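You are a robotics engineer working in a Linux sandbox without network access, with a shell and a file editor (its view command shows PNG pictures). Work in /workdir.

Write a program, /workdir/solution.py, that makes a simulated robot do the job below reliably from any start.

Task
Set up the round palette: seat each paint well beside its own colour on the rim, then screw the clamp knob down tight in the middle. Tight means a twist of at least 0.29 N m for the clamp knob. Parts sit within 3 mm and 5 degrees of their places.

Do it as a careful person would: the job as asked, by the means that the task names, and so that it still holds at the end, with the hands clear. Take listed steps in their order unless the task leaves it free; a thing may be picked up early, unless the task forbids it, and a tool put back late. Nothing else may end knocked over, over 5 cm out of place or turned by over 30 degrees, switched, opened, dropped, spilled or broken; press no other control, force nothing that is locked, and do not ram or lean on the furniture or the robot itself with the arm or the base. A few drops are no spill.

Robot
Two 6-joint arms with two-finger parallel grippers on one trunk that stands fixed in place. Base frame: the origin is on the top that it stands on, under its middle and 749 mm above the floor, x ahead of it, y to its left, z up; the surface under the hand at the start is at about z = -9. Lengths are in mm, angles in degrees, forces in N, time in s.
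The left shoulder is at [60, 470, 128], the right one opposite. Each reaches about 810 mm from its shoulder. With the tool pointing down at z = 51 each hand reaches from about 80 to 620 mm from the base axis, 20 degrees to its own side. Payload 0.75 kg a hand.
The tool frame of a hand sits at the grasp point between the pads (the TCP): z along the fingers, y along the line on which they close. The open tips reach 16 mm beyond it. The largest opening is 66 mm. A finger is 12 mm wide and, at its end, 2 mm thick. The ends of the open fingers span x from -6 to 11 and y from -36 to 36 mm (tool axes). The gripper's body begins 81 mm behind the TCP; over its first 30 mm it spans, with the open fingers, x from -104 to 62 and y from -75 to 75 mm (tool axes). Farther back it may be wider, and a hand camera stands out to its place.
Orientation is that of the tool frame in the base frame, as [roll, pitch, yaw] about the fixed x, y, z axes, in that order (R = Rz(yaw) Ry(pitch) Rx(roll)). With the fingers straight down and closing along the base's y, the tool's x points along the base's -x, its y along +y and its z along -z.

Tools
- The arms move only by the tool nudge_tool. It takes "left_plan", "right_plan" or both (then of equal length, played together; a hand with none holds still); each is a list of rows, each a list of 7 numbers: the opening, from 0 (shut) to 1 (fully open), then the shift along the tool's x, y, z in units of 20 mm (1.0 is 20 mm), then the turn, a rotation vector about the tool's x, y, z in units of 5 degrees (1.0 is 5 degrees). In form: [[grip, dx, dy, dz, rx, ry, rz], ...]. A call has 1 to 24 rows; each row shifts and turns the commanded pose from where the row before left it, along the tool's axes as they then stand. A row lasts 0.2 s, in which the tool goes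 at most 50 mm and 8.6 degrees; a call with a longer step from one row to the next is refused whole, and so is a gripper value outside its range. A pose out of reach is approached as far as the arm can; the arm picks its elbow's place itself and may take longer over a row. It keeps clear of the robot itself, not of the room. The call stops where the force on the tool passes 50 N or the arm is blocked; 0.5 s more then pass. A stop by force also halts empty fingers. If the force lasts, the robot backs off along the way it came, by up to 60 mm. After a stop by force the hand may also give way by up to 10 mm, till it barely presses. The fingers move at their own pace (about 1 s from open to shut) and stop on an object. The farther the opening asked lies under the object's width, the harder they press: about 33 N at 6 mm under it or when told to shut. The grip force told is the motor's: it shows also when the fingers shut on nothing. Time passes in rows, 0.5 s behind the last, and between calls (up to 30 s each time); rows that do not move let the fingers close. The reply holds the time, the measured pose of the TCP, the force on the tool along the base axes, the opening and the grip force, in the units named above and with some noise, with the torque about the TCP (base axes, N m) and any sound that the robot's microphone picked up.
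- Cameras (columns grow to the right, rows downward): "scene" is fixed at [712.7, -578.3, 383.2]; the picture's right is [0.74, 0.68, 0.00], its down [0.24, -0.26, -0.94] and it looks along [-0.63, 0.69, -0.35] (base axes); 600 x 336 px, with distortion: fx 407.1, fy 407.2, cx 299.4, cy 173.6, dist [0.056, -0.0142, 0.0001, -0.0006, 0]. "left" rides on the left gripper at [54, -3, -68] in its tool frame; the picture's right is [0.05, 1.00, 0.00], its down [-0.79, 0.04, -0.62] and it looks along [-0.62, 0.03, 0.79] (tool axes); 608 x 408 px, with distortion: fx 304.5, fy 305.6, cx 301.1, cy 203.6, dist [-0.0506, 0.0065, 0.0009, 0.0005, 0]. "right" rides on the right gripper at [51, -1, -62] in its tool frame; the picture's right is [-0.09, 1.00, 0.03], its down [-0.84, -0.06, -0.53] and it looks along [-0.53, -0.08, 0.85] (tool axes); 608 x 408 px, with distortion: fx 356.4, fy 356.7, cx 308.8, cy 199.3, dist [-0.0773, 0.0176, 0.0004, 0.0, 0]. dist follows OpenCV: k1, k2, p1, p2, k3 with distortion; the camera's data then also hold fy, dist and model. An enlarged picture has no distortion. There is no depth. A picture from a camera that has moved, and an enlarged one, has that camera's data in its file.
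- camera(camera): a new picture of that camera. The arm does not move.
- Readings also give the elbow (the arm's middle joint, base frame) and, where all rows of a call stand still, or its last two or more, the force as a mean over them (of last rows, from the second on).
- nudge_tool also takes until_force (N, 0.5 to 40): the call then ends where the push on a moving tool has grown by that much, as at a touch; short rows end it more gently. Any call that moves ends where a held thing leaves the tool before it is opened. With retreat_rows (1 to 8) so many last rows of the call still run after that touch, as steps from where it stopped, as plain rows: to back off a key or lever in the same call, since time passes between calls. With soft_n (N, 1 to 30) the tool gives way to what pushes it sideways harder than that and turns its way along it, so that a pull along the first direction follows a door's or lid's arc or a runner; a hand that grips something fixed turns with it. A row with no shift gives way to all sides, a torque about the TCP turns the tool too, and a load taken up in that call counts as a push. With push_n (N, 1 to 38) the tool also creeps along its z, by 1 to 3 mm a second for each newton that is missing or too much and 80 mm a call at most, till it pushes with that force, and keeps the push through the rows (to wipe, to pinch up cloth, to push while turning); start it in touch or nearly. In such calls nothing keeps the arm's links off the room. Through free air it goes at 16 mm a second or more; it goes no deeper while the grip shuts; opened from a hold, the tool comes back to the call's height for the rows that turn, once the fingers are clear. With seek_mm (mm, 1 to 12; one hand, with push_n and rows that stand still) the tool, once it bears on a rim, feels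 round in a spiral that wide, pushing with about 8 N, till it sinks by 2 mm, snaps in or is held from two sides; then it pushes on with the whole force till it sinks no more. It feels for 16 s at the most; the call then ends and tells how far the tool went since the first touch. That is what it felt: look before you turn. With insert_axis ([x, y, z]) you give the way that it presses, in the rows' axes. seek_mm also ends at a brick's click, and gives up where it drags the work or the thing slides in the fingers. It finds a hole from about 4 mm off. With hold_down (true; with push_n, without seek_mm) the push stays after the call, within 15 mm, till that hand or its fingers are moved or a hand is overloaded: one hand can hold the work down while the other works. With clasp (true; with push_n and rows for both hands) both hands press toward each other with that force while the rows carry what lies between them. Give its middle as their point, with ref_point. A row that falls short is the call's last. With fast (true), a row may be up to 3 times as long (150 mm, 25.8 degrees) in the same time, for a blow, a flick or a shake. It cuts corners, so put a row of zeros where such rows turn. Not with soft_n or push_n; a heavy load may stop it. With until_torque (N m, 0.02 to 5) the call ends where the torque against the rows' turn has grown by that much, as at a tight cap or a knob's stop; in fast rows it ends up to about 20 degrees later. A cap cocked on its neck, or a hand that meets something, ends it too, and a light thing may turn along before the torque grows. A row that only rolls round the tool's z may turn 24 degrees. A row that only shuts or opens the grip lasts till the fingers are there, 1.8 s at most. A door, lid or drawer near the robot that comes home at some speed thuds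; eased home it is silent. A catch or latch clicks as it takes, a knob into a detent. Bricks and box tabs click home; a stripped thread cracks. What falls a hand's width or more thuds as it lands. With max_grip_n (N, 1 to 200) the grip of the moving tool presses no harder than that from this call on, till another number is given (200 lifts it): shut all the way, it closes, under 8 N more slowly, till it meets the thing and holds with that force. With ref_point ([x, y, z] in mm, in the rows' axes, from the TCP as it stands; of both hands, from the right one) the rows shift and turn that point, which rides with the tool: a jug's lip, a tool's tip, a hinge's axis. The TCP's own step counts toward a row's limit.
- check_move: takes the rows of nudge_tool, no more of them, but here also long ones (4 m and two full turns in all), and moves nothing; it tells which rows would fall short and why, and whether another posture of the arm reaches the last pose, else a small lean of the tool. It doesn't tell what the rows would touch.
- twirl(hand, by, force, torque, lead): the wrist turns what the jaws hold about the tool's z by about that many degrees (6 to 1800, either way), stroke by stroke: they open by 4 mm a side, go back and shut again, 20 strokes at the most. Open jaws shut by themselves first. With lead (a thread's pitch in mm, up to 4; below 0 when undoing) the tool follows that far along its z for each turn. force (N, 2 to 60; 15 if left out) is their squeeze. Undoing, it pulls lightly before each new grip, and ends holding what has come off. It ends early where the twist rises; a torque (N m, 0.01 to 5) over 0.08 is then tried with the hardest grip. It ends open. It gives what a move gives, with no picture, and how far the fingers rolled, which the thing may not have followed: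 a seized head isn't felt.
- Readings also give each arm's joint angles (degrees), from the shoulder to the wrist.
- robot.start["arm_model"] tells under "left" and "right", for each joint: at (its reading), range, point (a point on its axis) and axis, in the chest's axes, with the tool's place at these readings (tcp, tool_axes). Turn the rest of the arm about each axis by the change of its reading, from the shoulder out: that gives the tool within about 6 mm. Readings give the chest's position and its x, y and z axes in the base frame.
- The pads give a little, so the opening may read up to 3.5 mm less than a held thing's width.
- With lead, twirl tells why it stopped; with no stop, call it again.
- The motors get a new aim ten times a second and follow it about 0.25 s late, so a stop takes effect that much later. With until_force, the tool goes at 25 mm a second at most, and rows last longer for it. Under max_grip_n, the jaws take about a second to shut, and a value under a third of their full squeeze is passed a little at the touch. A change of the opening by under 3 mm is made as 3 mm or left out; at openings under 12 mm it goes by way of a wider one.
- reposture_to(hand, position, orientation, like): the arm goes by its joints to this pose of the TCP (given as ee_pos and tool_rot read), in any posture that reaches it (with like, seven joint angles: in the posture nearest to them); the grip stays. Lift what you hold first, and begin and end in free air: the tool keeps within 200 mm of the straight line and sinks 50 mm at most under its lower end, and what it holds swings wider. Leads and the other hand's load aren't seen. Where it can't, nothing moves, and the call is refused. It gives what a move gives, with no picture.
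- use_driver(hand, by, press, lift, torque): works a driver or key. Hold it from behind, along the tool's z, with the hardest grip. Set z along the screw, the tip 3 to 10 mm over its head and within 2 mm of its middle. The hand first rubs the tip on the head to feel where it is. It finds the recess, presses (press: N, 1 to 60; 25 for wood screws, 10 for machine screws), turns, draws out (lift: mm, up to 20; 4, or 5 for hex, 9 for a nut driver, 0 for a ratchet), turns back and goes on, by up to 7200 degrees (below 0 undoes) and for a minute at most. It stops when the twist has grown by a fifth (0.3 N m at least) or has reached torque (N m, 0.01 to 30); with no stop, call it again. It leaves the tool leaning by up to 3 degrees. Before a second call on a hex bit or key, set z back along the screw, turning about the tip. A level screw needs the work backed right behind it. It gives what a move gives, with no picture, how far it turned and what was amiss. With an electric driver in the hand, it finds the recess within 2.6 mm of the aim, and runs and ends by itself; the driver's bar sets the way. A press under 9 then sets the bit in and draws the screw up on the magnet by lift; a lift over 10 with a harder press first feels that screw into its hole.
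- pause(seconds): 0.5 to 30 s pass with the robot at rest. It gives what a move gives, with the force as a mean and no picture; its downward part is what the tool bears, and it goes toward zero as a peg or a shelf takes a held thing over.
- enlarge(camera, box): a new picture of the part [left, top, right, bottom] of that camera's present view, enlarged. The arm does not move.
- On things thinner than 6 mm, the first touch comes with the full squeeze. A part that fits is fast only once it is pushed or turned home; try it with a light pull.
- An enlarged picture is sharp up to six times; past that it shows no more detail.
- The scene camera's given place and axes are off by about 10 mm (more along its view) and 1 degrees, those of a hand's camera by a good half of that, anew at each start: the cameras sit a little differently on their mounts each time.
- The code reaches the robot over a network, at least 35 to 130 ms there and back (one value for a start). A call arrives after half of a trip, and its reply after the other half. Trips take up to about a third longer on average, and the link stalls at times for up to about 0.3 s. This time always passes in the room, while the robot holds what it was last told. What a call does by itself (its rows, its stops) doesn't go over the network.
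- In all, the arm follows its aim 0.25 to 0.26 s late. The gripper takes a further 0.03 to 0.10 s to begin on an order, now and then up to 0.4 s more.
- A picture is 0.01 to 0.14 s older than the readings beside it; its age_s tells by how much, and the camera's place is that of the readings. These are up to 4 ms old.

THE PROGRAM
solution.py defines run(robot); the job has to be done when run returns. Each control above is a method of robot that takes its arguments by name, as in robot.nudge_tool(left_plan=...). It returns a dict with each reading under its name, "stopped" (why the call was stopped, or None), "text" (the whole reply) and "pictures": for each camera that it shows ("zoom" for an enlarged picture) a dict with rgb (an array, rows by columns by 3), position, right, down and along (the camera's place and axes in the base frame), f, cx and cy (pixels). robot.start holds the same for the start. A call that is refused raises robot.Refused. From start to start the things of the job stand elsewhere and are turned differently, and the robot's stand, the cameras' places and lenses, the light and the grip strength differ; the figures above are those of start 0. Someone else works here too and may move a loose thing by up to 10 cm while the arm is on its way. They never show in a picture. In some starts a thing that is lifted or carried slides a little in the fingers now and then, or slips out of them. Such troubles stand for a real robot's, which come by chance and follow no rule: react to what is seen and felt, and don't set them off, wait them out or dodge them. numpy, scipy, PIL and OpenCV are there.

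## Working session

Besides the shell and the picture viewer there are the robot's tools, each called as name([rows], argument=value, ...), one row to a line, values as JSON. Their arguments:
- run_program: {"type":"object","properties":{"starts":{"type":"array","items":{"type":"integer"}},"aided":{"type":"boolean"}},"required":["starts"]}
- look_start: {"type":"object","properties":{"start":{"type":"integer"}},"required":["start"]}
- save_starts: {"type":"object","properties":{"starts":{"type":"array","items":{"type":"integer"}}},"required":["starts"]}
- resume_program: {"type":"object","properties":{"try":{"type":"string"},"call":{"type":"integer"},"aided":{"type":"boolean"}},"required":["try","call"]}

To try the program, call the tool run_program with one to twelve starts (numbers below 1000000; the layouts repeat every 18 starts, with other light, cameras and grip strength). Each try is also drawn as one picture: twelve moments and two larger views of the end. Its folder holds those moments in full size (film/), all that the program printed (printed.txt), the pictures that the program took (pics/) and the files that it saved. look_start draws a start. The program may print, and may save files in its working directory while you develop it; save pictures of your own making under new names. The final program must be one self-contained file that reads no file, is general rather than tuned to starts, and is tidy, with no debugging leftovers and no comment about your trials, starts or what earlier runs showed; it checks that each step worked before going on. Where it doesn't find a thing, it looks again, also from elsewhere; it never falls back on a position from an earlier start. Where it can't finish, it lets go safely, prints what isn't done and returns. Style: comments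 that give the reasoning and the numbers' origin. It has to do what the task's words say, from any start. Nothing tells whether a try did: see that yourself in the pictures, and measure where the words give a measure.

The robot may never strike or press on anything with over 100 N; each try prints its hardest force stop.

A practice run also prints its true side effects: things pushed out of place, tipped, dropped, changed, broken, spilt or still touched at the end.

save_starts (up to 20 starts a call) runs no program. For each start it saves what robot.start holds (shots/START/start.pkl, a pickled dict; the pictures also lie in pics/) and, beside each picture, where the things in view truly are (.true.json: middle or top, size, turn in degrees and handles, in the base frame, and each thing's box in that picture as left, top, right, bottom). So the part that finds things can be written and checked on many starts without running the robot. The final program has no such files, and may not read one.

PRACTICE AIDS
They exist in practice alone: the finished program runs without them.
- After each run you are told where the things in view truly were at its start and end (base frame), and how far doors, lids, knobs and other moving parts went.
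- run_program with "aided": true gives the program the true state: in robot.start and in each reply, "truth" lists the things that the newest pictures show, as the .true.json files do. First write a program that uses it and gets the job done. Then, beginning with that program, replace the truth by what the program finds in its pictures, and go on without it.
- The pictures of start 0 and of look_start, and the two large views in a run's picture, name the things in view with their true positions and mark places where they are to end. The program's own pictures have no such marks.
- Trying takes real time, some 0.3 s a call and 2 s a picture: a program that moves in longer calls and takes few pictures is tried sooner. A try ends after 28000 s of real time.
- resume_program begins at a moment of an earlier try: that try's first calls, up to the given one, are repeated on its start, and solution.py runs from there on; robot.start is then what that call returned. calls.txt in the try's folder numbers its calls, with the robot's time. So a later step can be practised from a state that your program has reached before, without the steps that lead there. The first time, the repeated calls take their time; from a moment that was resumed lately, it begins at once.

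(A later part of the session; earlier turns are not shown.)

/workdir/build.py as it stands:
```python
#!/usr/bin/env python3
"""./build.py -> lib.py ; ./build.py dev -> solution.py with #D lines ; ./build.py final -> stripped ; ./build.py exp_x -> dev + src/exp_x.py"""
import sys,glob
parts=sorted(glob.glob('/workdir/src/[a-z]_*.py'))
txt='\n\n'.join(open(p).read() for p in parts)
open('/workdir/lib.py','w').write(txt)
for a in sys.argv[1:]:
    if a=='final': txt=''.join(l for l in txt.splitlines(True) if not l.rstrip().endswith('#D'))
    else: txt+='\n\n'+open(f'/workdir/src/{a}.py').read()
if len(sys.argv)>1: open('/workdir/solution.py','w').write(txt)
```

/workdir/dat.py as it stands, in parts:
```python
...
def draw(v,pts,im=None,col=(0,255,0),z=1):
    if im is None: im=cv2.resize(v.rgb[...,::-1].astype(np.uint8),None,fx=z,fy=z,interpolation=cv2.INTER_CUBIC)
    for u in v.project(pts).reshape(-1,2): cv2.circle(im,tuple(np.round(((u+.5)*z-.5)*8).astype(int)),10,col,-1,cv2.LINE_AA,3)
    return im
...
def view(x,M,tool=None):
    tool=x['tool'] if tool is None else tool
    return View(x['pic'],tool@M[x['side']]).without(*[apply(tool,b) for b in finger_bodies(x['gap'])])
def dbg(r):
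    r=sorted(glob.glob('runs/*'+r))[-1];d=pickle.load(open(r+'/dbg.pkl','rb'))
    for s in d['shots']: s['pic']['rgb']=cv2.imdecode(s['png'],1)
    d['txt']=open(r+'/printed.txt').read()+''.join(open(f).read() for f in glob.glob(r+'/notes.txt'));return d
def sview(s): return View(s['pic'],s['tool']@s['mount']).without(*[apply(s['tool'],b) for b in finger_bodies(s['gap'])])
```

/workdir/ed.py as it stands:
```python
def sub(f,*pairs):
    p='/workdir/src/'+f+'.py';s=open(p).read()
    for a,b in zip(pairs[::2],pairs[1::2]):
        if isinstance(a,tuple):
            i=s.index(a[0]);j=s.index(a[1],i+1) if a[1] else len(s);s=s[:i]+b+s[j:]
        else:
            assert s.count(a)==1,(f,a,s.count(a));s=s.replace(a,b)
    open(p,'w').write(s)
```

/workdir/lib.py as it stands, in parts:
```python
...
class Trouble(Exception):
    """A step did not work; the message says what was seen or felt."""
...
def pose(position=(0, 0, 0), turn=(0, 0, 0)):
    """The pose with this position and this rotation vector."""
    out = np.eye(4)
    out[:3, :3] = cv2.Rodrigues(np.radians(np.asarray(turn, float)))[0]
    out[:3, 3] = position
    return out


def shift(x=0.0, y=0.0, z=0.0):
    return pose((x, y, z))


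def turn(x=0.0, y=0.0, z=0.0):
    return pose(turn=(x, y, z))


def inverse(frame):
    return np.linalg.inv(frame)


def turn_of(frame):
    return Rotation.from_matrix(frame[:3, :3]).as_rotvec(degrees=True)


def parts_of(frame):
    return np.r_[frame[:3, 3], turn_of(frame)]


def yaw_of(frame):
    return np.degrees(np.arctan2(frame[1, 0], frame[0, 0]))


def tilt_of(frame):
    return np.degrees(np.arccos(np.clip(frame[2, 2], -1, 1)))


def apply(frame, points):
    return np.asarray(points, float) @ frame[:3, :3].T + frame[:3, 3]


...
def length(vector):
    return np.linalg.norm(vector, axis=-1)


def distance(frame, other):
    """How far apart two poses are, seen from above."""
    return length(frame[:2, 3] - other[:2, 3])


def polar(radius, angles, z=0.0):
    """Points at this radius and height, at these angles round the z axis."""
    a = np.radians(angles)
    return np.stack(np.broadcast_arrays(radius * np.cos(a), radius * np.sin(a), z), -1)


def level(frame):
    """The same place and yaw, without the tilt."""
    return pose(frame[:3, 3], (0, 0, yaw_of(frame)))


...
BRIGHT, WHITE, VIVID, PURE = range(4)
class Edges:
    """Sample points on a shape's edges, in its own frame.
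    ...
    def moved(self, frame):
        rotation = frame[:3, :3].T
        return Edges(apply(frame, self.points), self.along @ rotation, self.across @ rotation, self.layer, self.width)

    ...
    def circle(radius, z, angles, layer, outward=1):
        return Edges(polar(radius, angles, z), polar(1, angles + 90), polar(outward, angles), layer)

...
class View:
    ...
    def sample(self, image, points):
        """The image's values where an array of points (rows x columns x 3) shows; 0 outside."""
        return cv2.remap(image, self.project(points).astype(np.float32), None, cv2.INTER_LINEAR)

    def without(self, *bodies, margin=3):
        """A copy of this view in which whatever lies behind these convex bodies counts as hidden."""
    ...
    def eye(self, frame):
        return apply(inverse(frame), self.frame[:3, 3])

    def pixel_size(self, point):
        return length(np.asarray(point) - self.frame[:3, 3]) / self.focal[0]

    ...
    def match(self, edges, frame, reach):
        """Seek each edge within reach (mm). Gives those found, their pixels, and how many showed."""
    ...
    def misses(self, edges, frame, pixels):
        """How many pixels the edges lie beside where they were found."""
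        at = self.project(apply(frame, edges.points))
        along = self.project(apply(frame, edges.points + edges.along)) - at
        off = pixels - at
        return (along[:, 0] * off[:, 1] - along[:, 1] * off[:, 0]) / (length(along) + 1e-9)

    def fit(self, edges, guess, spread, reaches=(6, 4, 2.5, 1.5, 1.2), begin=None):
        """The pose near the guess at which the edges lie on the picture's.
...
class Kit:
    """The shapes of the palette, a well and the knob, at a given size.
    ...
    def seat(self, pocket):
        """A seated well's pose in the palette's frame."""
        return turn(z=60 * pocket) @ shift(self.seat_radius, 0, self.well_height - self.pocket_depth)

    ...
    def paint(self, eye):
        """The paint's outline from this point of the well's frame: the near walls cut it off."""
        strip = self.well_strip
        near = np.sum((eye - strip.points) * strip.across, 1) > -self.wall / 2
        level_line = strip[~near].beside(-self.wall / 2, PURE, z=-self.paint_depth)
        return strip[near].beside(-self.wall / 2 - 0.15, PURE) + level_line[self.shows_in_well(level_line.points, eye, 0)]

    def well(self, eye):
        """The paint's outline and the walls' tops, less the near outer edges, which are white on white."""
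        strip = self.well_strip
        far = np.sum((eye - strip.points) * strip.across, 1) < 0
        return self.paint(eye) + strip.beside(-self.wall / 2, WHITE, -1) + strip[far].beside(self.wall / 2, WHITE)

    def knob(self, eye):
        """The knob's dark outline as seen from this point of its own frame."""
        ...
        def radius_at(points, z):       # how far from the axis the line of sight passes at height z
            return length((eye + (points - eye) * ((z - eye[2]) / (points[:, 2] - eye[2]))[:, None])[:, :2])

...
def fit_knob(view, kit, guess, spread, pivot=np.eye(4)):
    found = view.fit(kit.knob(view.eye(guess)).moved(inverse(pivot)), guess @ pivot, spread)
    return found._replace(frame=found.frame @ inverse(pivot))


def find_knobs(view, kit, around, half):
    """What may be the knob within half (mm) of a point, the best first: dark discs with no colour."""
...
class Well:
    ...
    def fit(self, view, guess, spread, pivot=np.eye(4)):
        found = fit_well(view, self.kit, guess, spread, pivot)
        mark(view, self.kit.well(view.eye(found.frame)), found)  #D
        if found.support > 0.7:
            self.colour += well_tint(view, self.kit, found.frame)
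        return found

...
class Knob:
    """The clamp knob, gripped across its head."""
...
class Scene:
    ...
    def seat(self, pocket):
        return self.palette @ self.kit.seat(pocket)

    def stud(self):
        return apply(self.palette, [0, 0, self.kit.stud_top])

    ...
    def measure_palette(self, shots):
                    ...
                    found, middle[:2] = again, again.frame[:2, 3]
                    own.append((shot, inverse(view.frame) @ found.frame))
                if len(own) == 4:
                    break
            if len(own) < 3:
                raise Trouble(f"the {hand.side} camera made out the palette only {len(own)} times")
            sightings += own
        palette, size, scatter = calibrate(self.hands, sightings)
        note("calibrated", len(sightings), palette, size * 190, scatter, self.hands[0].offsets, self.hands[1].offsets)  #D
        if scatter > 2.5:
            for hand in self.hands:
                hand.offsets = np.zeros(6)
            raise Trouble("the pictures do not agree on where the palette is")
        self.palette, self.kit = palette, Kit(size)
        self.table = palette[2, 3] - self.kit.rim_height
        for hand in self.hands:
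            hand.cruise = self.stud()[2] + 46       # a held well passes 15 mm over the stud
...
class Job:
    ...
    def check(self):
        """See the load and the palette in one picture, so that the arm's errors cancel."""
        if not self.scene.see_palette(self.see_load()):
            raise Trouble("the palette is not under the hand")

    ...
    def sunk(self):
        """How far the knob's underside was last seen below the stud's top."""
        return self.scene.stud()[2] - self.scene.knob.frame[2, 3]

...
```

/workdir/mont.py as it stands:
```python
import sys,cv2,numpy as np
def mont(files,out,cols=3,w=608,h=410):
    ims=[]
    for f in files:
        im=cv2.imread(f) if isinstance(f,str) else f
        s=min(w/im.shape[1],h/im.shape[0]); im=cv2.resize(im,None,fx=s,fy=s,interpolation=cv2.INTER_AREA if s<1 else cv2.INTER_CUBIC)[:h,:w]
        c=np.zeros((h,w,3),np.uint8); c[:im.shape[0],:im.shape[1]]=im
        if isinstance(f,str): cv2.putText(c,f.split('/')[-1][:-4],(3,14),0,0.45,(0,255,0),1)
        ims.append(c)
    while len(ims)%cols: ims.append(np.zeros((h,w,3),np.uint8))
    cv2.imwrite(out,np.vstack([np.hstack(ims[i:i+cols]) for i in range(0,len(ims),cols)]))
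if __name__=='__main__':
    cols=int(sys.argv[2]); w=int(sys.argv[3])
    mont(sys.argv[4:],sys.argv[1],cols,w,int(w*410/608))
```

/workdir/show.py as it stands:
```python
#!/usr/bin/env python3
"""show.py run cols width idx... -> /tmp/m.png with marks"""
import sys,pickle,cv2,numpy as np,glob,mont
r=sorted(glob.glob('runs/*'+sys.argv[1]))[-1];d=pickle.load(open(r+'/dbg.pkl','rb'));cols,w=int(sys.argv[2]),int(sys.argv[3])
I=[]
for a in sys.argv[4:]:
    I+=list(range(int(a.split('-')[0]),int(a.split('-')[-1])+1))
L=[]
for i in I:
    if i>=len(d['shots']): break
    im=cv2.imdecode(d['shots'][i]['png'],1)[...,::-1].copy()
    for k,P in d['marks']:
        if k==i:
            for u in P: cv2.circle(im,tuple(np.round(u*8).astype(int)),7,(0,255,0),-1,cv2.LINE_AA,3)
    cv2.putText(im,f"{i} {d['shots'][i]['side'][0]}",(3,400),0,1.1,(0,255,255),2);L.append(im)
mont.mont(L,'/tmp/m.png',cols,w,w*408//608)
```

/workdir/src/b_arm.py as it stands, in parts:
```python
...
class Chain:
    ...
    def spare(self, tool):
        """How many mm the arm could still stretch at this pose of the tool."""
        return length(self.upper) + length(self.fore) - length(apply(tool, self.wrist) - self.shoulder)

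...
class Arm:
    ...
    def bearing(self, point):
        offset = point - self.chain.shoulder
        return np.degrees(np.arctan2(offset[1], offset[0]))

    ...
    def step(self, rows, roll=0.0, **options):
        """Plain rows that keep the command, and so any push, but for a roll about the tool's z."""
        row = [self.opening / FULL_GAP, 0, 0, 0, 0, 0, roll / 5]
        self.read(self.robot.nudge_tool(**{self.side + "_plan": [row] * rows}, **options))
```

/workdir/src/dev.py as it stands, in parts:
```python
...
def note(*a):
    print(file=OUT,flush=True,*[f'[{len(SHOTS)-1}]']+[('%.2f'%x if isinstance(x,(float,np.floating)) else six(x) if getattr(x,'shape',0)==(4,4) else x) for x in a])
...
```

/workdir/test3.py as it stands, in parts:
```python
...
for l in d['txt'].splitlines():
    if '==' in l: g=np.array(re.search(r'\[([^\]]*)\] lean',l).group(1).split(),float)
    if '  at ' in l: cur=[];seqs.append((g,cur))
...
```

```bash
cd /workdir && grep -E "==|TROUBLE|SITS|anew|freer" runs/021_start17/notes.txt | cut -c1-130 | head -44; grep -E "==|TROUBLE|SITS|anew|freer" runs/021_start2/notes.txt | cut -c1-130 | head -18;  sed -n '/== the clamp/,$p' runs/021_start2/notes.txt | cut -c1-140| tail -42
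```

```text
[17] == the lemon yellow well right 173.40 [-8.5 15.2 11.7] lean 32.00 pocket 0 spare 21.59 99.53
[26]   SITS the lemon yellow well [-0.6 -0.1  0.0  0.1  0.3  0.3] 0.98 0.70 0.18 57.44
[26] == the lemon yellow well left 2.37 [22.1  3.3  9.6] lean 0.00 pocket 3 spare 102.71 127.94
[35]   SITS the lemon yellow well [ 0.2  0.4 -0.4  0.6 -0.1 -0.1] 0.96 0.53 -0.03 56.14
[35] == the ultramarine well right 43.86 [ -9.2 -14.7   9.7] lean 12.00 pocket 1 spare 193.72 37.53
[41]   freer 0.86 [8.6 8.2 7.0 8.4 4.2 7.2 4.3]
[44]   SITS the ultramarine well [ 0.3  0.1 -0.7  1.5  0.5 -0.4] 0.95 0.51 -0.12 -120.62
[44] == the permanent rose well right 24.80 [22.1 -3.0 11.6] lean 22.00 pocket 0 spare 214.19 51.02
[53]   SITS the permanent rose well [ 0.3  0.2 -0.5  1.0 -0.0  0.7] 0.99 0.77 -0.01 -9.56
[53] == the scarlet well left 2.96 [22.1  3.3  9.6] lean 0.00 pocket 5 spare 282.67 59.95
[62]   SITS the scarlet well [-0.9 -0.2 -0.3  0.9 -0.0 -0.4] 0.97 1.13 0.10 3.33
[62] == the gamboge well left 2.68 [22.1  3.3  9.6] lean 0.00 pocket 4 spare 291.62 69.27
[71]   SITS the gamboge well [-0.3 -0.3 -0.3  0.5  0.1  0.5] 0.99 0.61 -0.08 39.60
[71] == the phthalo blue well left 1.92 [22.1  3.3  9.6] lean 0.00 pocket 2 spare 81.05 175.69
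[80]   SITS the phthalo blue well [-0.9 -0.1 -0.5  0.3 -0.5 -0.1] 0.98 0.93 -0.26 -149.71
[81]   SITS the phthalo blue well [-0.7  0.1  0.1 -1.3  0.2  0.4] 0.97 0.97 0.68 -149.74
[81]   SITS the ultramarine well [ 0.1 -0.3 -0.8 -0.5 -0.4 -0.3] 0.99 0.46 -0.50 -120.67
[81]   SITS the permanent rose well [ 0.3 -0.2 -0.2 -0.2 -0.4  0.8] 0.96 0.70 0.02 -9.81
[81]   SITS the scarlet well [-1.0 -0.1 -0.1 -0.1 -0.5 -0.1] 1.00 1.04 0.09 3.38
[81]   SITS the gamboge well [-0.0 -0.1 -0.5  0.7 -0.2  1.0] 0.98 0.56 -0.12 39.62
[81]   SITS the lemon yellow well [-2.8 -5.8 15.7  3.0 -4.0 -1.1] 0.68 6.91 18.28 56.14
[81] == the lemon yellow well left 0.52 [22.1  3.3  9.6] lean 0.00 pocket 3 spare 135.58 126.01
[90]   SITS the lemon yellow well [ 0.3  0.5 -0.3  1.0  0.0  0.2] 0.97 0.68 0.21 55.46
[91]   SITS the phthalo blue well [-0.6  0.1  0.2 -1.5  0.3  0.5] 0.99 0.85 0.88 -149.82
[91]   SITS the ultramarine well [ 0.1 -0.2 -0.8 -0.6 -0.2 -0.3] 0.99 0.40 -0.40 -120.71
[91]   SITS the permanent rose well [ 0.3 -0.3 -0.3 -0.4 -0.8  1.0] 0.97 0.77 0.05 -10.01
[91]   SITS the scarlet well [-1.2 -0.1  0.3 -0.1 -0.6 -0.1] 1.00 1.29 0.53 3.42
[91]   SITS the gamboge well [-0.1 -0.2 -0.3  0.9 -0.3  1.0] 0.97 0.63 0.22 39.65
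[91]   SITS the lemon yellow well [-2.9 -6.4 17.1  2.0 -4.7 -1.3] 0.71 7.64 19.38 55.46
[91] == the lemon yellow well left 0.53 [22.1  3.3  9.6] lean 0.00 pocket 3 spare 131.11 125.33
[100]   SITS the lemon yellow well [-0.5 -0.2 -0.4  0.6  0.3  0.2] 0.96 0.63 -0.15 55.03
[101]   SITS the phthalo blue well [-0.7  0.1  0.3 -1.5  0.1  0.4] 0.97 0.85 0.97 -149.88
[101]   SITS the ultramarine well [ 0.1 -0.3 -1.1 -0.7 -0.1 -0.4] 0.99 0.52 -0.78 -120.76
[101]   SITS the permanent rose well [ 0.3 -0.1 -0.1 -0.2 -0.5  0.8] 0.98 0.75 0.09 -10.17
[101]   SITS the scarlet well [-1.3  0.0  0.3 -0.2 -0.4 -0.1] 1.00 1.33 0.54 3.45
[101]   SITS the gamboge well [-0.1 -0.2 -0.3  0.7 -0.2  1.0] 0.97 0.63 0.10 39.67
[101]   SITS the lemon yellow well [-4.2 -7.4 17.1  1.0  0.4  0.9] 0.64 8.82 17.48 55.03
[101] == the lemon yellow well left 0.45 [22.1  3.3  9.6] lean 0.00 pocket 3 spare 130.72 125.47
[110]   SITS the lemon yellow well [-0.3 -0.5  0.0  0.3  0.1 -0.1] 0.98 0.61 0.11 54.76
[111]   SITS the phthalo blue well [-0.7  0.1  0.1 -1.4 -0.0  0.3] 0.98 0.89 0.83 -149.92
[111]   SITS the ultramarine well [ 0.1 -0.2 -0.9 -0.5 -0.2 -0.3] 0.99 0.42 -0.55 -120.80
[111]   SITS the permanent rose well [ 0.3 -0.1 -0.2 -0.2 -0.5  0.8] 0.98 0.69 -0.01 -10.36
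[111]   SITS the scarlet well [-1.1 -0.1 -0.0 -0.2 -0.5 -0.1] 0.99 1.15 0.17 3.48
[111]   SITS the gamboge well [-0.1 -0.2 -0.4  0.7 -0.3  0.9] 0.98 0.59 0.00 39.68
[17] == the permanent rose well right 48.21 [-6.0 16.1 11.9] lean 22.00 pocket 1 spare 182.03 59.27
[20] == the permanent rose well right 48.36 [-6.0 16.1 11.9] lean 22.00 pocket 1 spare 204.57 59.27
[29]   SITS the permanent rose well [ 0.7  0.0 -0.1  0.2  0.3  0.3] 0.99 0.88 0.07 -18.39
[29] == the ultramarine well right 50.27 [-6.0 16.1 11.9] lean 22.00 pocket 2 spare 295.79 39.97
[38]   SITS the ultramarine well [ 0.3 -0.8 -0.1  0.3  0.0  0.0] 0.99 0.84 -0.03 -124.85
[38] == the gamboge well right 8.30 [21.6  3.3  9.9] lean 0.00 pocket 5 spare 193.45 73.67
[47]   SITS the gamboge well [ 0.0  0.3 -0.0  1.9 -0.3  0.3] 0.97 0.48 0.97 40.08
[47] == the scarlet well left 3.28 [21.6 -3.3  9.9] lean 0.00 pocket 0 spare 282.23 80.02
[56]   SITS the scarlet well [-0.8  0.0 -0.5 -0.8  0.3  0.0] 0.93 0.78 -0.21 3.07
[56] == the phthalo blue well left 2.60 [21.6  3.3  9.9] lean 0.00 pocket 3 spare 96.85 174.59
[65]   SITS the phthalo blue well [-0.1 -0.4 -0.5  0.6 -0.0  0.2] 0.98 0.47 -0.18 -148.95
[65] == the lemon yellow well left 2.09 [21.6  3.3  9.9] lean 0.00 pocket 4 spare 300.47 117.77
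[74]   SITS the lemon yellow well [-0.1  0.0  0.2  0.6 -0.2  0.3] 0.95 0.23 0.55 54.01
[75]   SITS the lemon yellow well [ 0.4  1.4 -1.3  6.2  2.1  3.7] 0.59 3.36 1.28 54.01
[75]   SITS the permanent rose well [ 0.5  0.1 -0.2  0.1 -0.6  0.1] 0.96 0.58 0.05 -18.24
[75]   SITS the ultramarine well [-0.1 -0.7 -0.9 -0.8  0.1  0.1] 0.98 0.76 -0.50 -124.82
[75]   SITS the gamboge well [ 0.7  0.5 -0.9 -0.3 -0.4 -0.5] 0.99 1.00 -0.63 40.09
[75]   SITS the scarlet well [-1.1 -0.1  0.0 -0.2 -0.2 -0.1] 0.99 1.19 0.21 3.07
[110]   palette [-0.2 -0.0  0.3 -0.4  0.0  0.2] 0.96 0.14
[110]   K 0 7 [-2.6  0.0  7.4] 0.26 [ 5.0 11.2 -1.0]
[111]   freer 0.76 [7.6 6.8 8.5 5.9 8.4 2.4 7.4]
[111]   held [-0.6 -0.5 -0.0 -3.5  6.0  0.1] 0.85 0.74 26.20 [ 5.3 12.5 -0.8]
[111]   palette [ 0.0  0.1 -0.0 -0.3  0.0 -0.1] 0.86 0.15
[111]   K 0 2 [-1.2 -0.7  2.2] 7.11 [ 5.3 12.5 -0.8]
[112]   freer 0.87 [8.7 8.5 8.5 7.2 8.9 4.1 5.4]
[112]   held [-0.2 -0.1 -0.2  0.0 -0.0  0.0] 0.93 0.74 26.20 [ -4.7 -12.9  -1.5]
[112]   palette [-0.3  0.2  0.1 -0.2 -0.1  0.0] 0.90 0.16
[112]   K 0 -5 [-0.6  0.2 -1.2] 0.51 [ -4.7 -12.9  -1.5]
[113]   freer 0.87 [8.7 8.7 8.5 7.3 9.4 4.2 5.6]
[113]   held [-0.0 -0.0  3.8 -7.3 12.8  0.0] 0.94 0.62 26.20 [-2.8 -8.2 -2.9]
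[113]   palette [ 0.2 -0.3 -0.0 -0.2 -0.0  0.0] 0.89 0.16
[113]   K 1 7 [ 1.2 -0.8  7.4] 14.59 [-2.8 -8.2 -2.9]
[114]   held [-0.1 -0.0 -1.1  0.0  0.0 -0.0] 0.90 0.66 26.20 [-1.8 -3.1  3.0]
[114]   palette [ 0.1 -0.5 -0.0 -0.1 -0.2  0.1] 0.91 0.20
[114]   K 1 2 [16.1 -3.0  8.5] 1.84 [-1.8 -3.1  3.0]
[115]   held [-2.9 -1.3 -0.5  0.0  0.0 -0.0] 0.97 0.60 26.20 [-2.1 -3.0 13.1]
[115]   palette [-0.1 -0.0 -0.3 -0.1 -0.2  0.0] 0.91 0.20
[115]   K 1 -5 [17.8 -3.9 -0.1] 0.01 [-2.1 -3.0 13.1]
[116]   freer 0.77 [8.0 8.0 8.8 7.8 8.5 7.0 8.1]
[116]   held [-0.2 -0.1  1.4 -3.9  6.3  0.1] 0.88 0.67 25.80 [-3.4 -6.6  0.6]
[116]   palette [-0.1  0.4  0.4 -0.1 -0.1  0.1] 0.92 0.21
[116]   K 2 7 [22.1 -0.7  7.3] 6.71 [-3.4 -6.6  0.6]
[117]   freer 0.75 [7.3 7.4 7.5 6.9 5.9 5.9 7.6]
[117]   held [-0.0 -0.1 -1.8 -0.0 -0.0  0.0] 0.81 0.67 25.80 [1.8 2.5 8.1]
[117]   palette [-0.0  0.2 -0.4 -0.1 -0.0  0.0] 0.89 0.25
[117]   K 2 2 [41.5 -3.2 -9.1] 0.54 [1.8 2.5 8.1]
[118]   freer 0.69 [7.1 6.4 6.9 7.4 6.9 5.7 7.2]
[118]   held [ 0.4  0.1  0.4 -0.0  0.0  0.1] 0.75 0.68 25.80 [-0.8 -2.8  8.5]
[118]   palette [ 0.3 -0.7 -0.2 -0.1  0.0 -0.0] 0.89 0.31
[118]   K 2 -5 [41.2 -3.5 -8.7] 0.45 [-0.8 -2.8  8.5]
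[118]   stroke -7.02 25.80 -0.05 [-0.8 -2.8  8.5] None
[118] TROUBLE the right arm did not get there: there is no clear way
[118] TROUBLE the right arm did not get there: there is no clear way
[118] TROUBLE the right arm did not get there: there is no clear way
[118] TROUBLE the right arm did not get there: there is no clear way
[118] TROUBLE the right arm did not get there: there is no clear way
[119]   palette [ 0.2 -0.0  1.1 -0.0  0.0  0.1] 0.87 0.28
[119]   knob [ -0.3   0.5 -11.5] 0.19 0.60 -23.90
[119] TROUBLE the knob is not to be seen on the stud
[119] TROUBLE too many setbacks with the knob
```

```bash
cd /workdir && ./show.py 021_start17 1 608 81 && cp /tmp/m.png /tmp/a.png && ./show.py 021_start2 3 608 75 107 109 111 114 && python3 -c "
import cv2
a=cv2.imread('/tmp/a.png');m=cv2.imread('/tmp/m.png');m[408:,1216:]=a[:408,:608];cv2.imwrite('/tmp/m.png',m)"; sed -n '/== the clamp/,$p' runs/021_start2/notes.txt | cut -c1-140| head -11
```

```text
[105] == the clamp knob right 26.02 [ 1.2  0.7 26.8] lean 12.00 pocket None spare 372.32 57.31
[106]   spot the clamp knob [-2.8 -0.4 -3.5 -0.1  0.2 -0.0] 1.00 1.00 7
[107]   spot the clamp knob [-0.7 -0.5 -1.9 -0.1  0.4  0.0] 0.98 1.00 4
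[107]   at [-0.2  1.0 -0.2  0.0 -0.1  0.0] [1.6 0.8 3.8]
[108]   held [ 0.5  0.2  0.7 -0.0  0.0  0.0] 0.98 0.69 26.20 [ 0.6 -0.7 -5.2]
[109]   held [-0.1 -0.0 -0.4 -0.0  0.0 -0.0] 0.89 0.68 26.20 [ -5.1 -12.9  -1.1]
[109]   palette [ 0.5 -0.3 -1.1 -0.3 -0.1 -0.3] 0.93 0.14
[110]   freer 0.81 [7.8 7.6 7.6 7.2 7.6 3.5 6.0]
[110]   held [-0.2 -0.1  0.0 -0.0 -0.0 -0.0] 0.87 0.69 26.20 [ 5.0 11.2 -1.0]
[110]   palette [-0.2 -0.0  0.3 -0.4  0.0  0.2] 0.96 0.14
[110]   K 0 7 [-2.6  0.0  7.4] 0.26 [ 5.0 11.2 -1.0]
```

View /tmp/m.png

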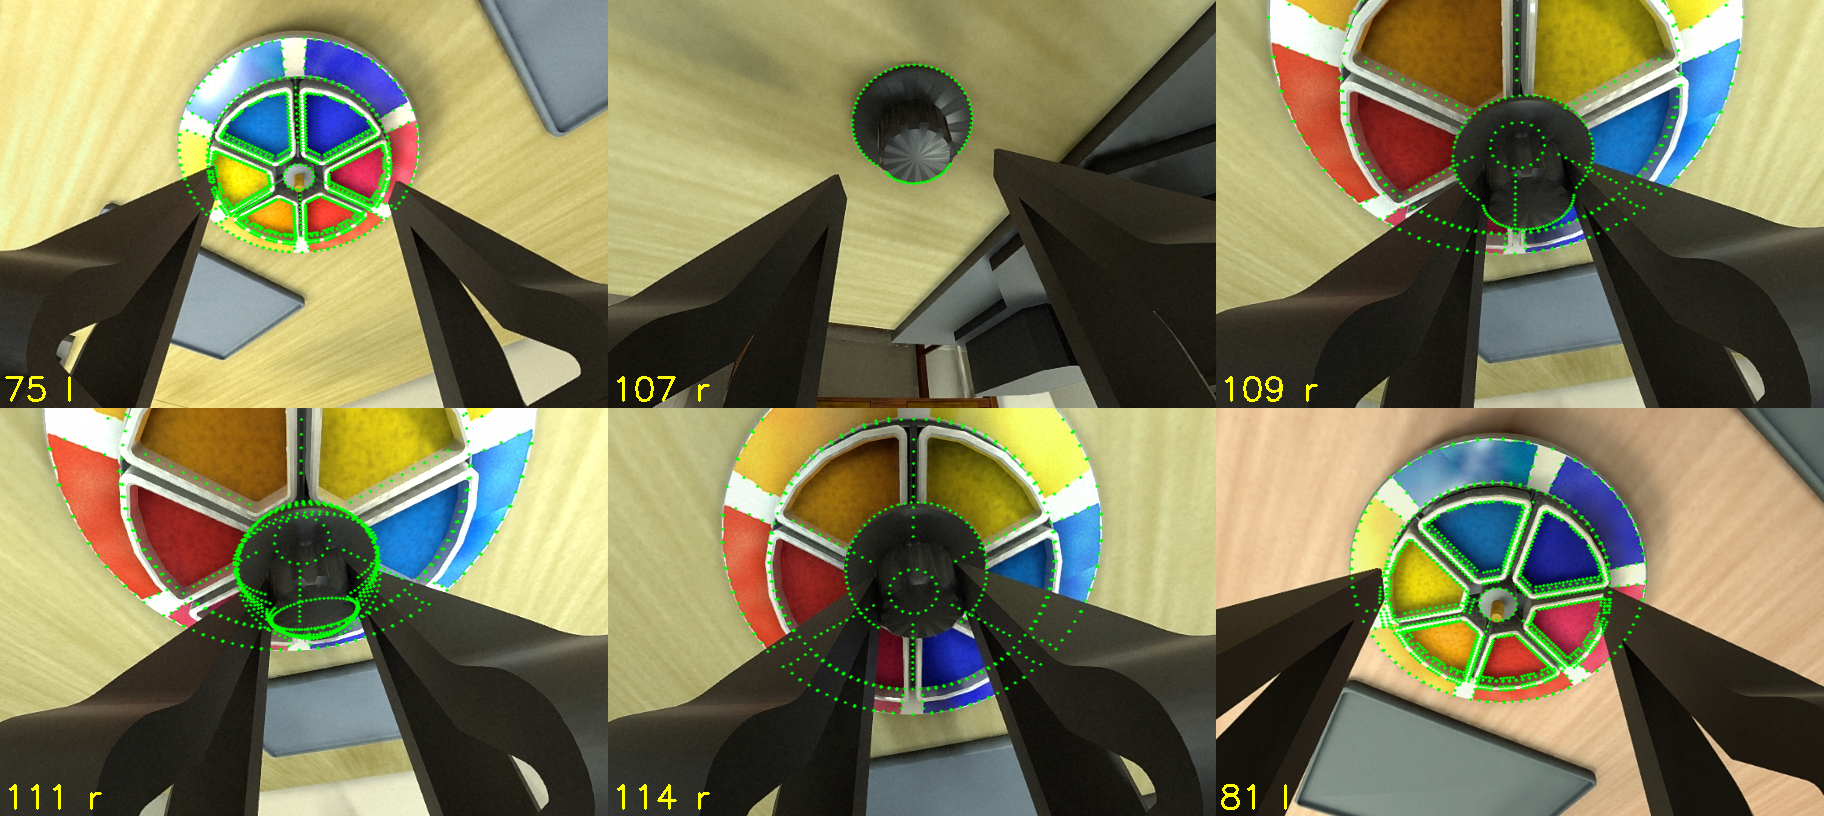

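```bash
cd /workdir && python3 - <<'E'
from dat import *
import re
d=dbg('021_start2')
for n,k,o,i in d['log']:
    if n=='check_move' and 'every row' not in o['text']: print(i,o['text'][:330]);break
print(d['shots'][118]['readings'])
print([l for l in open('runs/016_start0/notes.txt') if 'calib' in l or 'K ' in l][-30::5])
E
cat > test4.py <<'E'
from dat import *
import re
d=dbg('016_start0');L=d['txt'].splitlines()
c=[l for l in L if 'calibrated' in l][0];v=np.array(re.findall(r'\[([^\]]*)\]',c)[1].split(),float);size=float(c.split(']')[2].split()[0])/190
kit=Kit(size);P=pose(v[:3],v[3:])
I=[(int(l[1:l.index(']')]),l.split()[2]) for l in L if '] K ' in l]
np.set_printoptions(precision=1,floatmode='fixed')
for i,name in I[11::2]:
    s=d['shots'][i];view=sview(s);T=s['tool']
    K=fit_knob(view,kit,pose(apply(T,[2,0,26])),(3,3,3,.3,.3,.1))
    kb=apply(K.frame,Knob(kit,0).body);out=[]
    P=level(P)
    for it in range(2):
        hid=view.without(kb,*[apply(P@kit.seat(k),kit.well_body) for k in range(6)])
        a=hid.fit(kit.palette,level(P),(4,4,2,.7,.7,2));P=a.frame
    e=kit.palette[hid.sample(hid.clear,apply(P,kit.palette.points)[None])[0]>0]
    for f in (lambda eye:kit.well(eye),lambda eye:kit.well(eye)[kit.well(eye).points[:,2]>-1]):
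        ee=sum([f(view.eye(P@kit.seat(k))).moved(kit.seat(k)) for k in range(6)],e)
        out.append(view.without(kb).fit(ee,level(P),(4,4,2,.3,.3,2),(2,1.5,1)))
    print(i,name[:4],'%4.0f'%yaw_of(T),*['%s %.2f t%.1f'%(turn(z=-yaw_of(T))[:3,:3]@(K.frame[:3,3]-apply(f.frame,[0,0,kit.stud_top])),f.support,tilt_of(f.frame)) for f in [a]+out])
E
python3 test4.py
```

```text
119 right hand would fall short: row 1 (row 1: the arm is stretched; short by 28.0 mm and 1.0 degrees; another posture of the arm reaches the last pose)
[ 68.37  67.64  12.06  -1.99 117.6   -5.36]
['[19] calibrated 8 [266.0  30.3  14.1   0.0   0.0  -5.9] 187.87 0.72 [ 0.6 -0.2  0.2 -1.5 -0.4 -2.2] [-1.0 -0.4  0.2  2.6  0.3 -2.1]\n', '[80] K down off [ 2.6 -0.1 -1.0] held [ 1.0  0.1 24.2] 0.97 [ 2.3  5.1 13.5] 0.08 (266, 30, 15, -66, 0) (268, 29, 50, 140, 1) \n', '[85] K over 0 off [1.6 2.0 4.8] held [ 0.9  0.2 24.4] 0.95 [0.4 1.2 2.3] 0.07 (265, 27, 15, -66, 0) (266, 28, 56, 140, 0) \n', '[90] K gripped off [-1.4 -0.6 -5.5] held [-0.4  0.1 23.7] 0.90 [4.8 7.8 7.0] 0.07 (265, 27, 15, -66, 0) (265, 27, 46, 64, 0) \n', '[95] K turned off [-0.1 -1.0 -8.4] held [-0.7  0.0 25.7] 0.94 [ 5.1 11.5  0.5] 0.14 (265, 27, 15, -66, 0) (265, 27, 43, -93, 0) \n', '[100] K gripped off [ -1.6  -0.5 -10.8] held [-1.3  0.1 29.2] 0.95 [-2.3 -9.5  0.1] -0.09 (265, 27, 15, -67, 0) (265, 27, 41, 43, 0) \n']
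87 turn  105 [-1.3  0.3 -4.1] 1.00 t0.1 [-1.0 -0.3 -4.1] 0.96 t0.4 [-1.1 -0.3 -4.0] 0.95 t0.3
89 turn  105 [-1.2  0.4 -5.3] 0.98 t0.1 [-1.1 -0.4 -5.2] 0.95 t0.4 [-1.1 -0.4 -5.1] 0.96 t0.3
91 turn  105 [-1.3  0.2 -6.1] 0.98 t0.1 [-1.1 -0.4 -6.1] 0.95 t0.3 [-1.1 -0.4 -6.1] 0.96 t0.2
93 turn  105 [-1.1  0.3 -7.0] 1.00 t0.1 [-1.1 -0.4 -6.9] 0.96 t0.3 [-1.1 -0.4 -6.9] 0.96 t0.2
95 turn  106 [-1.1  0.3 -8.2] 0.98 t0.1 [-1.1 -0.4 -8.1] 0.96 t0.3 [-1.1 -0.4 -8.0] 0.95 t0.2
97 turn  105 [-1.2  0.3 -9.2] 0.97 t0.0 [-1.1 -0.3 -9.1] 0.96 t0.3 [-1.1 -0.3 -9.1] 0.96 t0.2
99 turn  105 [ -1.5   0.1 -10.3] 1.00 t0.1 [ -1.1  -0.4 -10.2] 0.95 t0.4 [ -1.1  -0.4 -10.2] 0.95 t0.3
101 turn  106 [ -1.1   0.4 -11.3] 0.98 t0.2 [ -1.1  -0.3 -11.1] 0.95 t0.2 [ -1.1  -0.1 -11.0] 0.95 t0.1
103 turn   33 [ -0.8  -0.8 -11.1] 0.81 t0.6 [ -0.8  -0.2 -11.0] 0.94 t0.6 [ -0.8  -0.1 -10.9] 0.95 t0.6
```

```bash
cd /workdir && cat > test5.py <<'E'
from dat import *
import re
d=dbg('016_start0');L=d['txt'].splitlines()
kit=Kit(187.87/190);P=pose([265,28,14.1],[0,0,-5.9])
ims=[]
for i in (101,102,104):
    s=d['shots'][i];view=sview(s);T=s['tool']
    K=fit_knob(view,kit,pose(apply(T,[2,0,26])),(3,3,3,.3,.3,.1))
    kb=apply(K.frame,Knob(kit,0).body)
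    for it in range(2):
        P=view.without(kb,*[apply(P@kit.seat(k),kit.well_body) for k in range(6)]).fit(kit.palette,level(P),(4,4,2,.7,.7,2)).frame
    true=P@shift(z=kit.well_height-kit.pocket_depth)@turn(z=yaw_of(T)-yaw_of(P))
    e=kit.knob(view.eye(true));f,px,_=view.match(e,true,2.0)
    m=view.misses(f,true,px)*view.pixel_size(true[:3,3])
    ang=np.degrees(np.arctan2(f.points[:,1],f.points[:,0]))
    print(i,parts_of(inverse(true)@K.frame)[:3],' '.join('%d%s:%.1f'%(a,'h'*int(z>9),x) for a,z,x in list(zip(ang,f.points[:,2],m))[::3]))
    ims.append(draw(view,apply(true,e.points),z=3)[230:830,600:1260])
cv2.imwrite('/tmp/m.png',(np.hstack(ims)/255)**.6*255)
E
python3 test5.py
```

```text
101 [-1.2   0.35 -1.54] 0:-1.4 14:-1.2 29:-0.7 44:-0.4 59:-0.0 75:0.3 -85:-0.3 -69:-0.6 -55:-0.8 -40:-1.2 -24:-1.3 -10:-0.8 119h:0.3 135h:-0.7 150h:0.1 165h:-0.4 180h:-0.3 -165h:-0.5 -149h:-0.7 -135h:-0.6 -120h:-1.6
102 [-1.76  0.54 -1.49] 0:-2.0 14:-1.7 29:-1.2 44:-0.8 59:0.1 75:0.4 90:0.7 -80:-0.7 -65:-1.1 -50:-1.6 -35:-2.0 -19:0.5 -5:-1.2 125h:0.8 140h:-0.1 155h:0.4 170h:-0.1 -175h:0.3 -160h:-0.4 -145h:-0.2 -130h:-0.9
104 [-1.88  0.16 -1.26] 0:-2.2 14:-2.0 29:-1.7 44:-1.2 59:-0.4 75:-0.0 90:0.3 -80:-0.4 -65:-0.7 -50:-1.3 -35:-1.9 -19:-2.1 -5:-1.4 130h:0.1 145h:0.7 160h:0.2 175h:0.6 -170h:0.1 -155h:0.5 -140h:-0.3 -125h:0.2[ WARN:0@1.056] global loadsave.cpp:1063 imwrite_ Unsupported depth image for selected encoder is fallbacked to CV_8U.
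```

View /tmp/m.png

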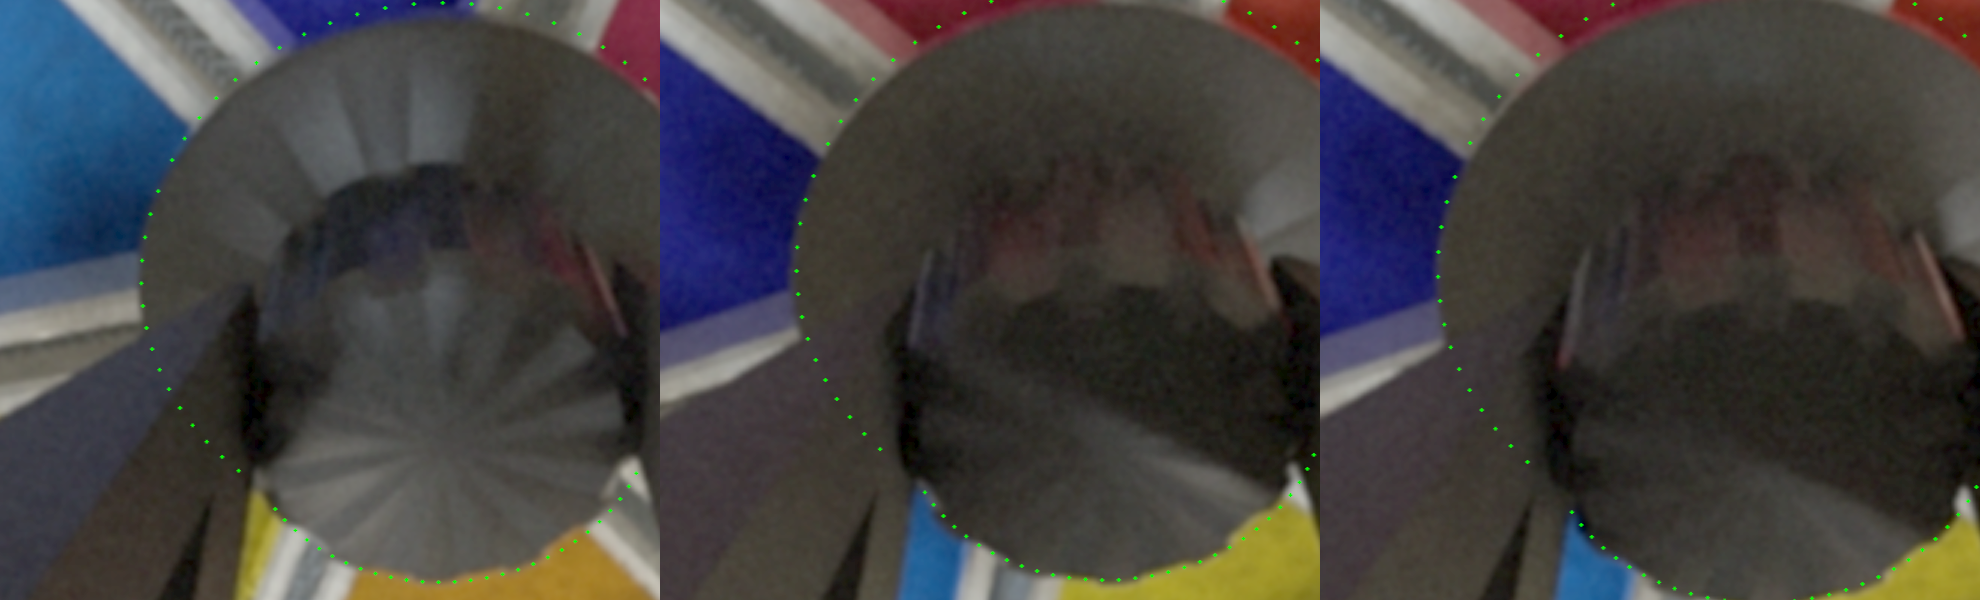

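```bash
cd /workdir && cat > test6.py <<'E'
from dat import *
import re
def model(kit,eye,p):
    r,nz,fz,hr,hz=np.array(p)*kit.size
    angles=np.arange(0.,360,5)
    near=polar(1,angles)@eye>r
    fl=Edges.circle(r,np.where(near,nz,fz),angles,BRIGHT,-1);hd=Edges.circle(hr,hz,angles,BRIGHT,-1)
    return fl,hd
def vis(kit,eye,p):
    fl,hd=model(kit,eye,p);r,nz,fz,hr,hz=np.array(p)*kit.size
    ra=lambda P,z:length((eye+(P-eye)*((z-eye[2])/(P[:,2]-eye[2]))[:,None])[:,:2])
    return np.r_[np.minimum(ra(fl.points,hz),ra(fl.points,hz/2))>hr+1.5,ra(hd.points,fz)>r+1.5]
obs=[]
d=dbg('016_start0');kit=Kit(187.87/190);P=pose([265,28,14.1],[0,0,-5.9])
for i in list(range(87,103))+[104]:
    s=d['shots'][i];view=sview(s);T=s['tool']
    K=fit_knob(view,kit,pose(apply(T,[2,0,26])),(3,3,3,.3,.3,.1));kb=apply(K.frame,Knob(kit,0).body)
    for it in range(2):
        P=view.without(kb,*[apply(P@kit.seat(k),kit.well_body) for k in range(6)]).fit(kit.palette,level(P),(4,4,2,.7,.7,2)).frame
    obs.append((view,kit,P@shift(z=kit.well_height-kit.pocket_depth if i>100 else K.frame[2,3]-P[2,3]+1.3),[0,0,i<=100],K.frame))
for r,I,sz in (('021_start2',(106,107),177),('016_start0',(74,75),187.87),('012_start0',(74,75),187.87)):
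    d=dbg(r);kit=Kit(sz/190)
    for i in I:
        s=d['shots'][i];view=sview(s);F=find_knobs(view,kit,np.r_[s['tool'][:2,3],-5],60)
        if F: obs.append((view,kit,level(F[0].frame),[1,1,1],F[0].frame));print(r,i,F[0].frame[:3,3])
p=np.array([26,.5,2.5,15,21.9]);X=np.zeros((len(obs),3))
for it in range(3):
    M=[]
    for (view,kit,F,free,K),x in zip(obs,X):
        G=K if it==0 else F@pose(x*free);G=pose(G[:3,3],turn_of(F))
        eye=view.eye(G);fl,hd=model(kit,eye,p);e=fl+hd;e.width=np.zeros(144);idx=np.where(vis(kit,eye,p))[0]
        f,px,_=view.match(e[idx],G,1.2);M.append((np.array([np.argmin(length(e.points-q)) for q in f.points]),px,eye))
    def err(v):
        out=[v[5:]*.01]
        for (view,kit,F,free,K),x,(idx,px,eye) in zip(obs,v[5:].reshape(-1,3),M):
            fl,hd=model(kit,eye,v[:5]);out.append(view.misses((fl+hd)[idx],F@pose(x*free),px)*(1+free[0]))
        return np.concatenate(out)
    b=least_squares(err,np.r_[p,X.ravel()],loss='soft_l1',f_scale=.7);p=b.x[:5];X=b.x[5:].reshape(-1,3);print(p,np.std(b.fun),X[-4:].ravel())
E
python3 test6.py
```

```text
021_start2 106 [  88.6  -287.81   -8.55]
021_start2 107 [  87.91 -288.31  -10.2 ]
016_start0 74 [ 222.7  -237.96   -3.29]
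016_start0 75 [ 222.74 -237.25   -4.62]
012_start0 74 [ 222.62 -237.75   -3.53]
012_start0 75 [ 222.91 -237.03   -3.91]
[25.27  2.95  4.81 14.56 22.38] 1.75285556083509 [-0.66 -1.11  1.76 -0.67 -1.05  1.01 -0.69 -1.17  1.75 -0.75 -1.16  1.15]
[25.28  2.98  5.   14.6  22.36] 1.6395837231716928 [-0.64 -1.08  1.52 -0.66 -1.03  0.75 -0.67 -1.13  1.49 -0.73 -1.13  0.85]
[25.28  2.99  4.98 14.54 22.43] 1.6439869954028008 [-0.64 -1.08  1.54 -0.66 -1.03  0.75 -0.67 -1.13  1.5  -0.73 -1.13  0.87]
```

```bash
cd /workdir && python3 - <<'E'
from ed import sub
sub('d_shapes','26 * s, 7 * s','25.3 * s, 7 * s','15 * s, 23.1 * s','14.6 * s, 22.4 * s',
('        low, high = 0.5','        def radius_at'),'''        low, middle, high = 3 * self.size, 5 * self.size, self.knob_height
        near = polar(1, angles) @ eye > self.flange_radius      # there the flange's lower edge shows
        flange = Edges.circle(self.flange_radius, np.where(near, low, middle), angles, BRIGHT, -1)
        head = Edges.circle(self.head_radius, high, angles, BRIGHT, -1)

''','radius_at(head.points, 2.5)','radius_at(head.points, middle)')
sub('e_find',('    The spread counts along','        fine = view.fit'),'''    The spread counts along the axes of the pivot, a pose in the well's frame. The paint tells a
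    tilt poorly, and other colours may lie near it, so the first pass gets more freedom only as needed.
    """
    back, fits = inverse(pivot), []
    for reaches, freedom in (((2.5, 1.8), 0.05), ((7, 4, 2.5), 0.05), ((7, 4, 2.5), 1)):
        rough = view.fit(kit.paint(view.eye(guess)).moved(back), guess @ pivot,
                         np.multiply(spread, [1, 1, 1, freedom, freedom, 1]), reaches).frame
''')
sub('f_hand','''    def route(self, target):''','''    def above(self, tool):
        """The pose at cruising height over this one, drawn in if the arm is too short for that."""
        tool = shift(z=max(0, self.cruise - tool[2, 3])) @ tool
        return pose(polar(1.3 * min(0, self.chain.spare(tool) - 5), self.bearing(tool[:3, 3]))) @ tool

    def route(self, target):''',
'''        first, last = (shift(z=max(0, self.cruise - p[2, 3])) @ p for p in (start, target))
''','''        first, last = self.above(start), self.above(target)
''')
sub('g_things','''    widths = (0.8, 7.0)                 # the gap reads within these while the wall is held
''','''    widths = (0.8, 7.0)                 # the gap reads within these while the wall is held
    swivels = (0, 7, -7, 15, -15, 25, -25)      # turns between the pads to try when it has slid
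''','''    opening, release = 50.0, 42.0
''','''    opening, release = 50.0, 42.0
    swivels = (0,)                      # its outline does not tell a small tilt
''')
sub('i_job','for swivel in (0, 7, -7, 15, -15, 25, -25)]','for swivel in thing.swivels]','(2, 0.3, 2, 1, 1, 2)','(2, 0.3, 2, 0.5, 0.5, 2)',
('            if self.sunk() < 2.3 and tries','        raise Trouble("the knob does not drop'),'''            if self.sunk() < 1.3 and tries >= 2:
                hand.step(2, push_n=6, seek_mm=4)
                self.check()
                note("  K seek", knob.frame[:3, 3] - scene.stud(), hand.reply["text"][-300:])  #D
            if self.sunk() > 1.3 and distance(knob.frame, pose(scene.stud())) < 3:
                return
''')
E
./build.py dev && python3 -c "import lib" && echo ok
```

```text
ok
```

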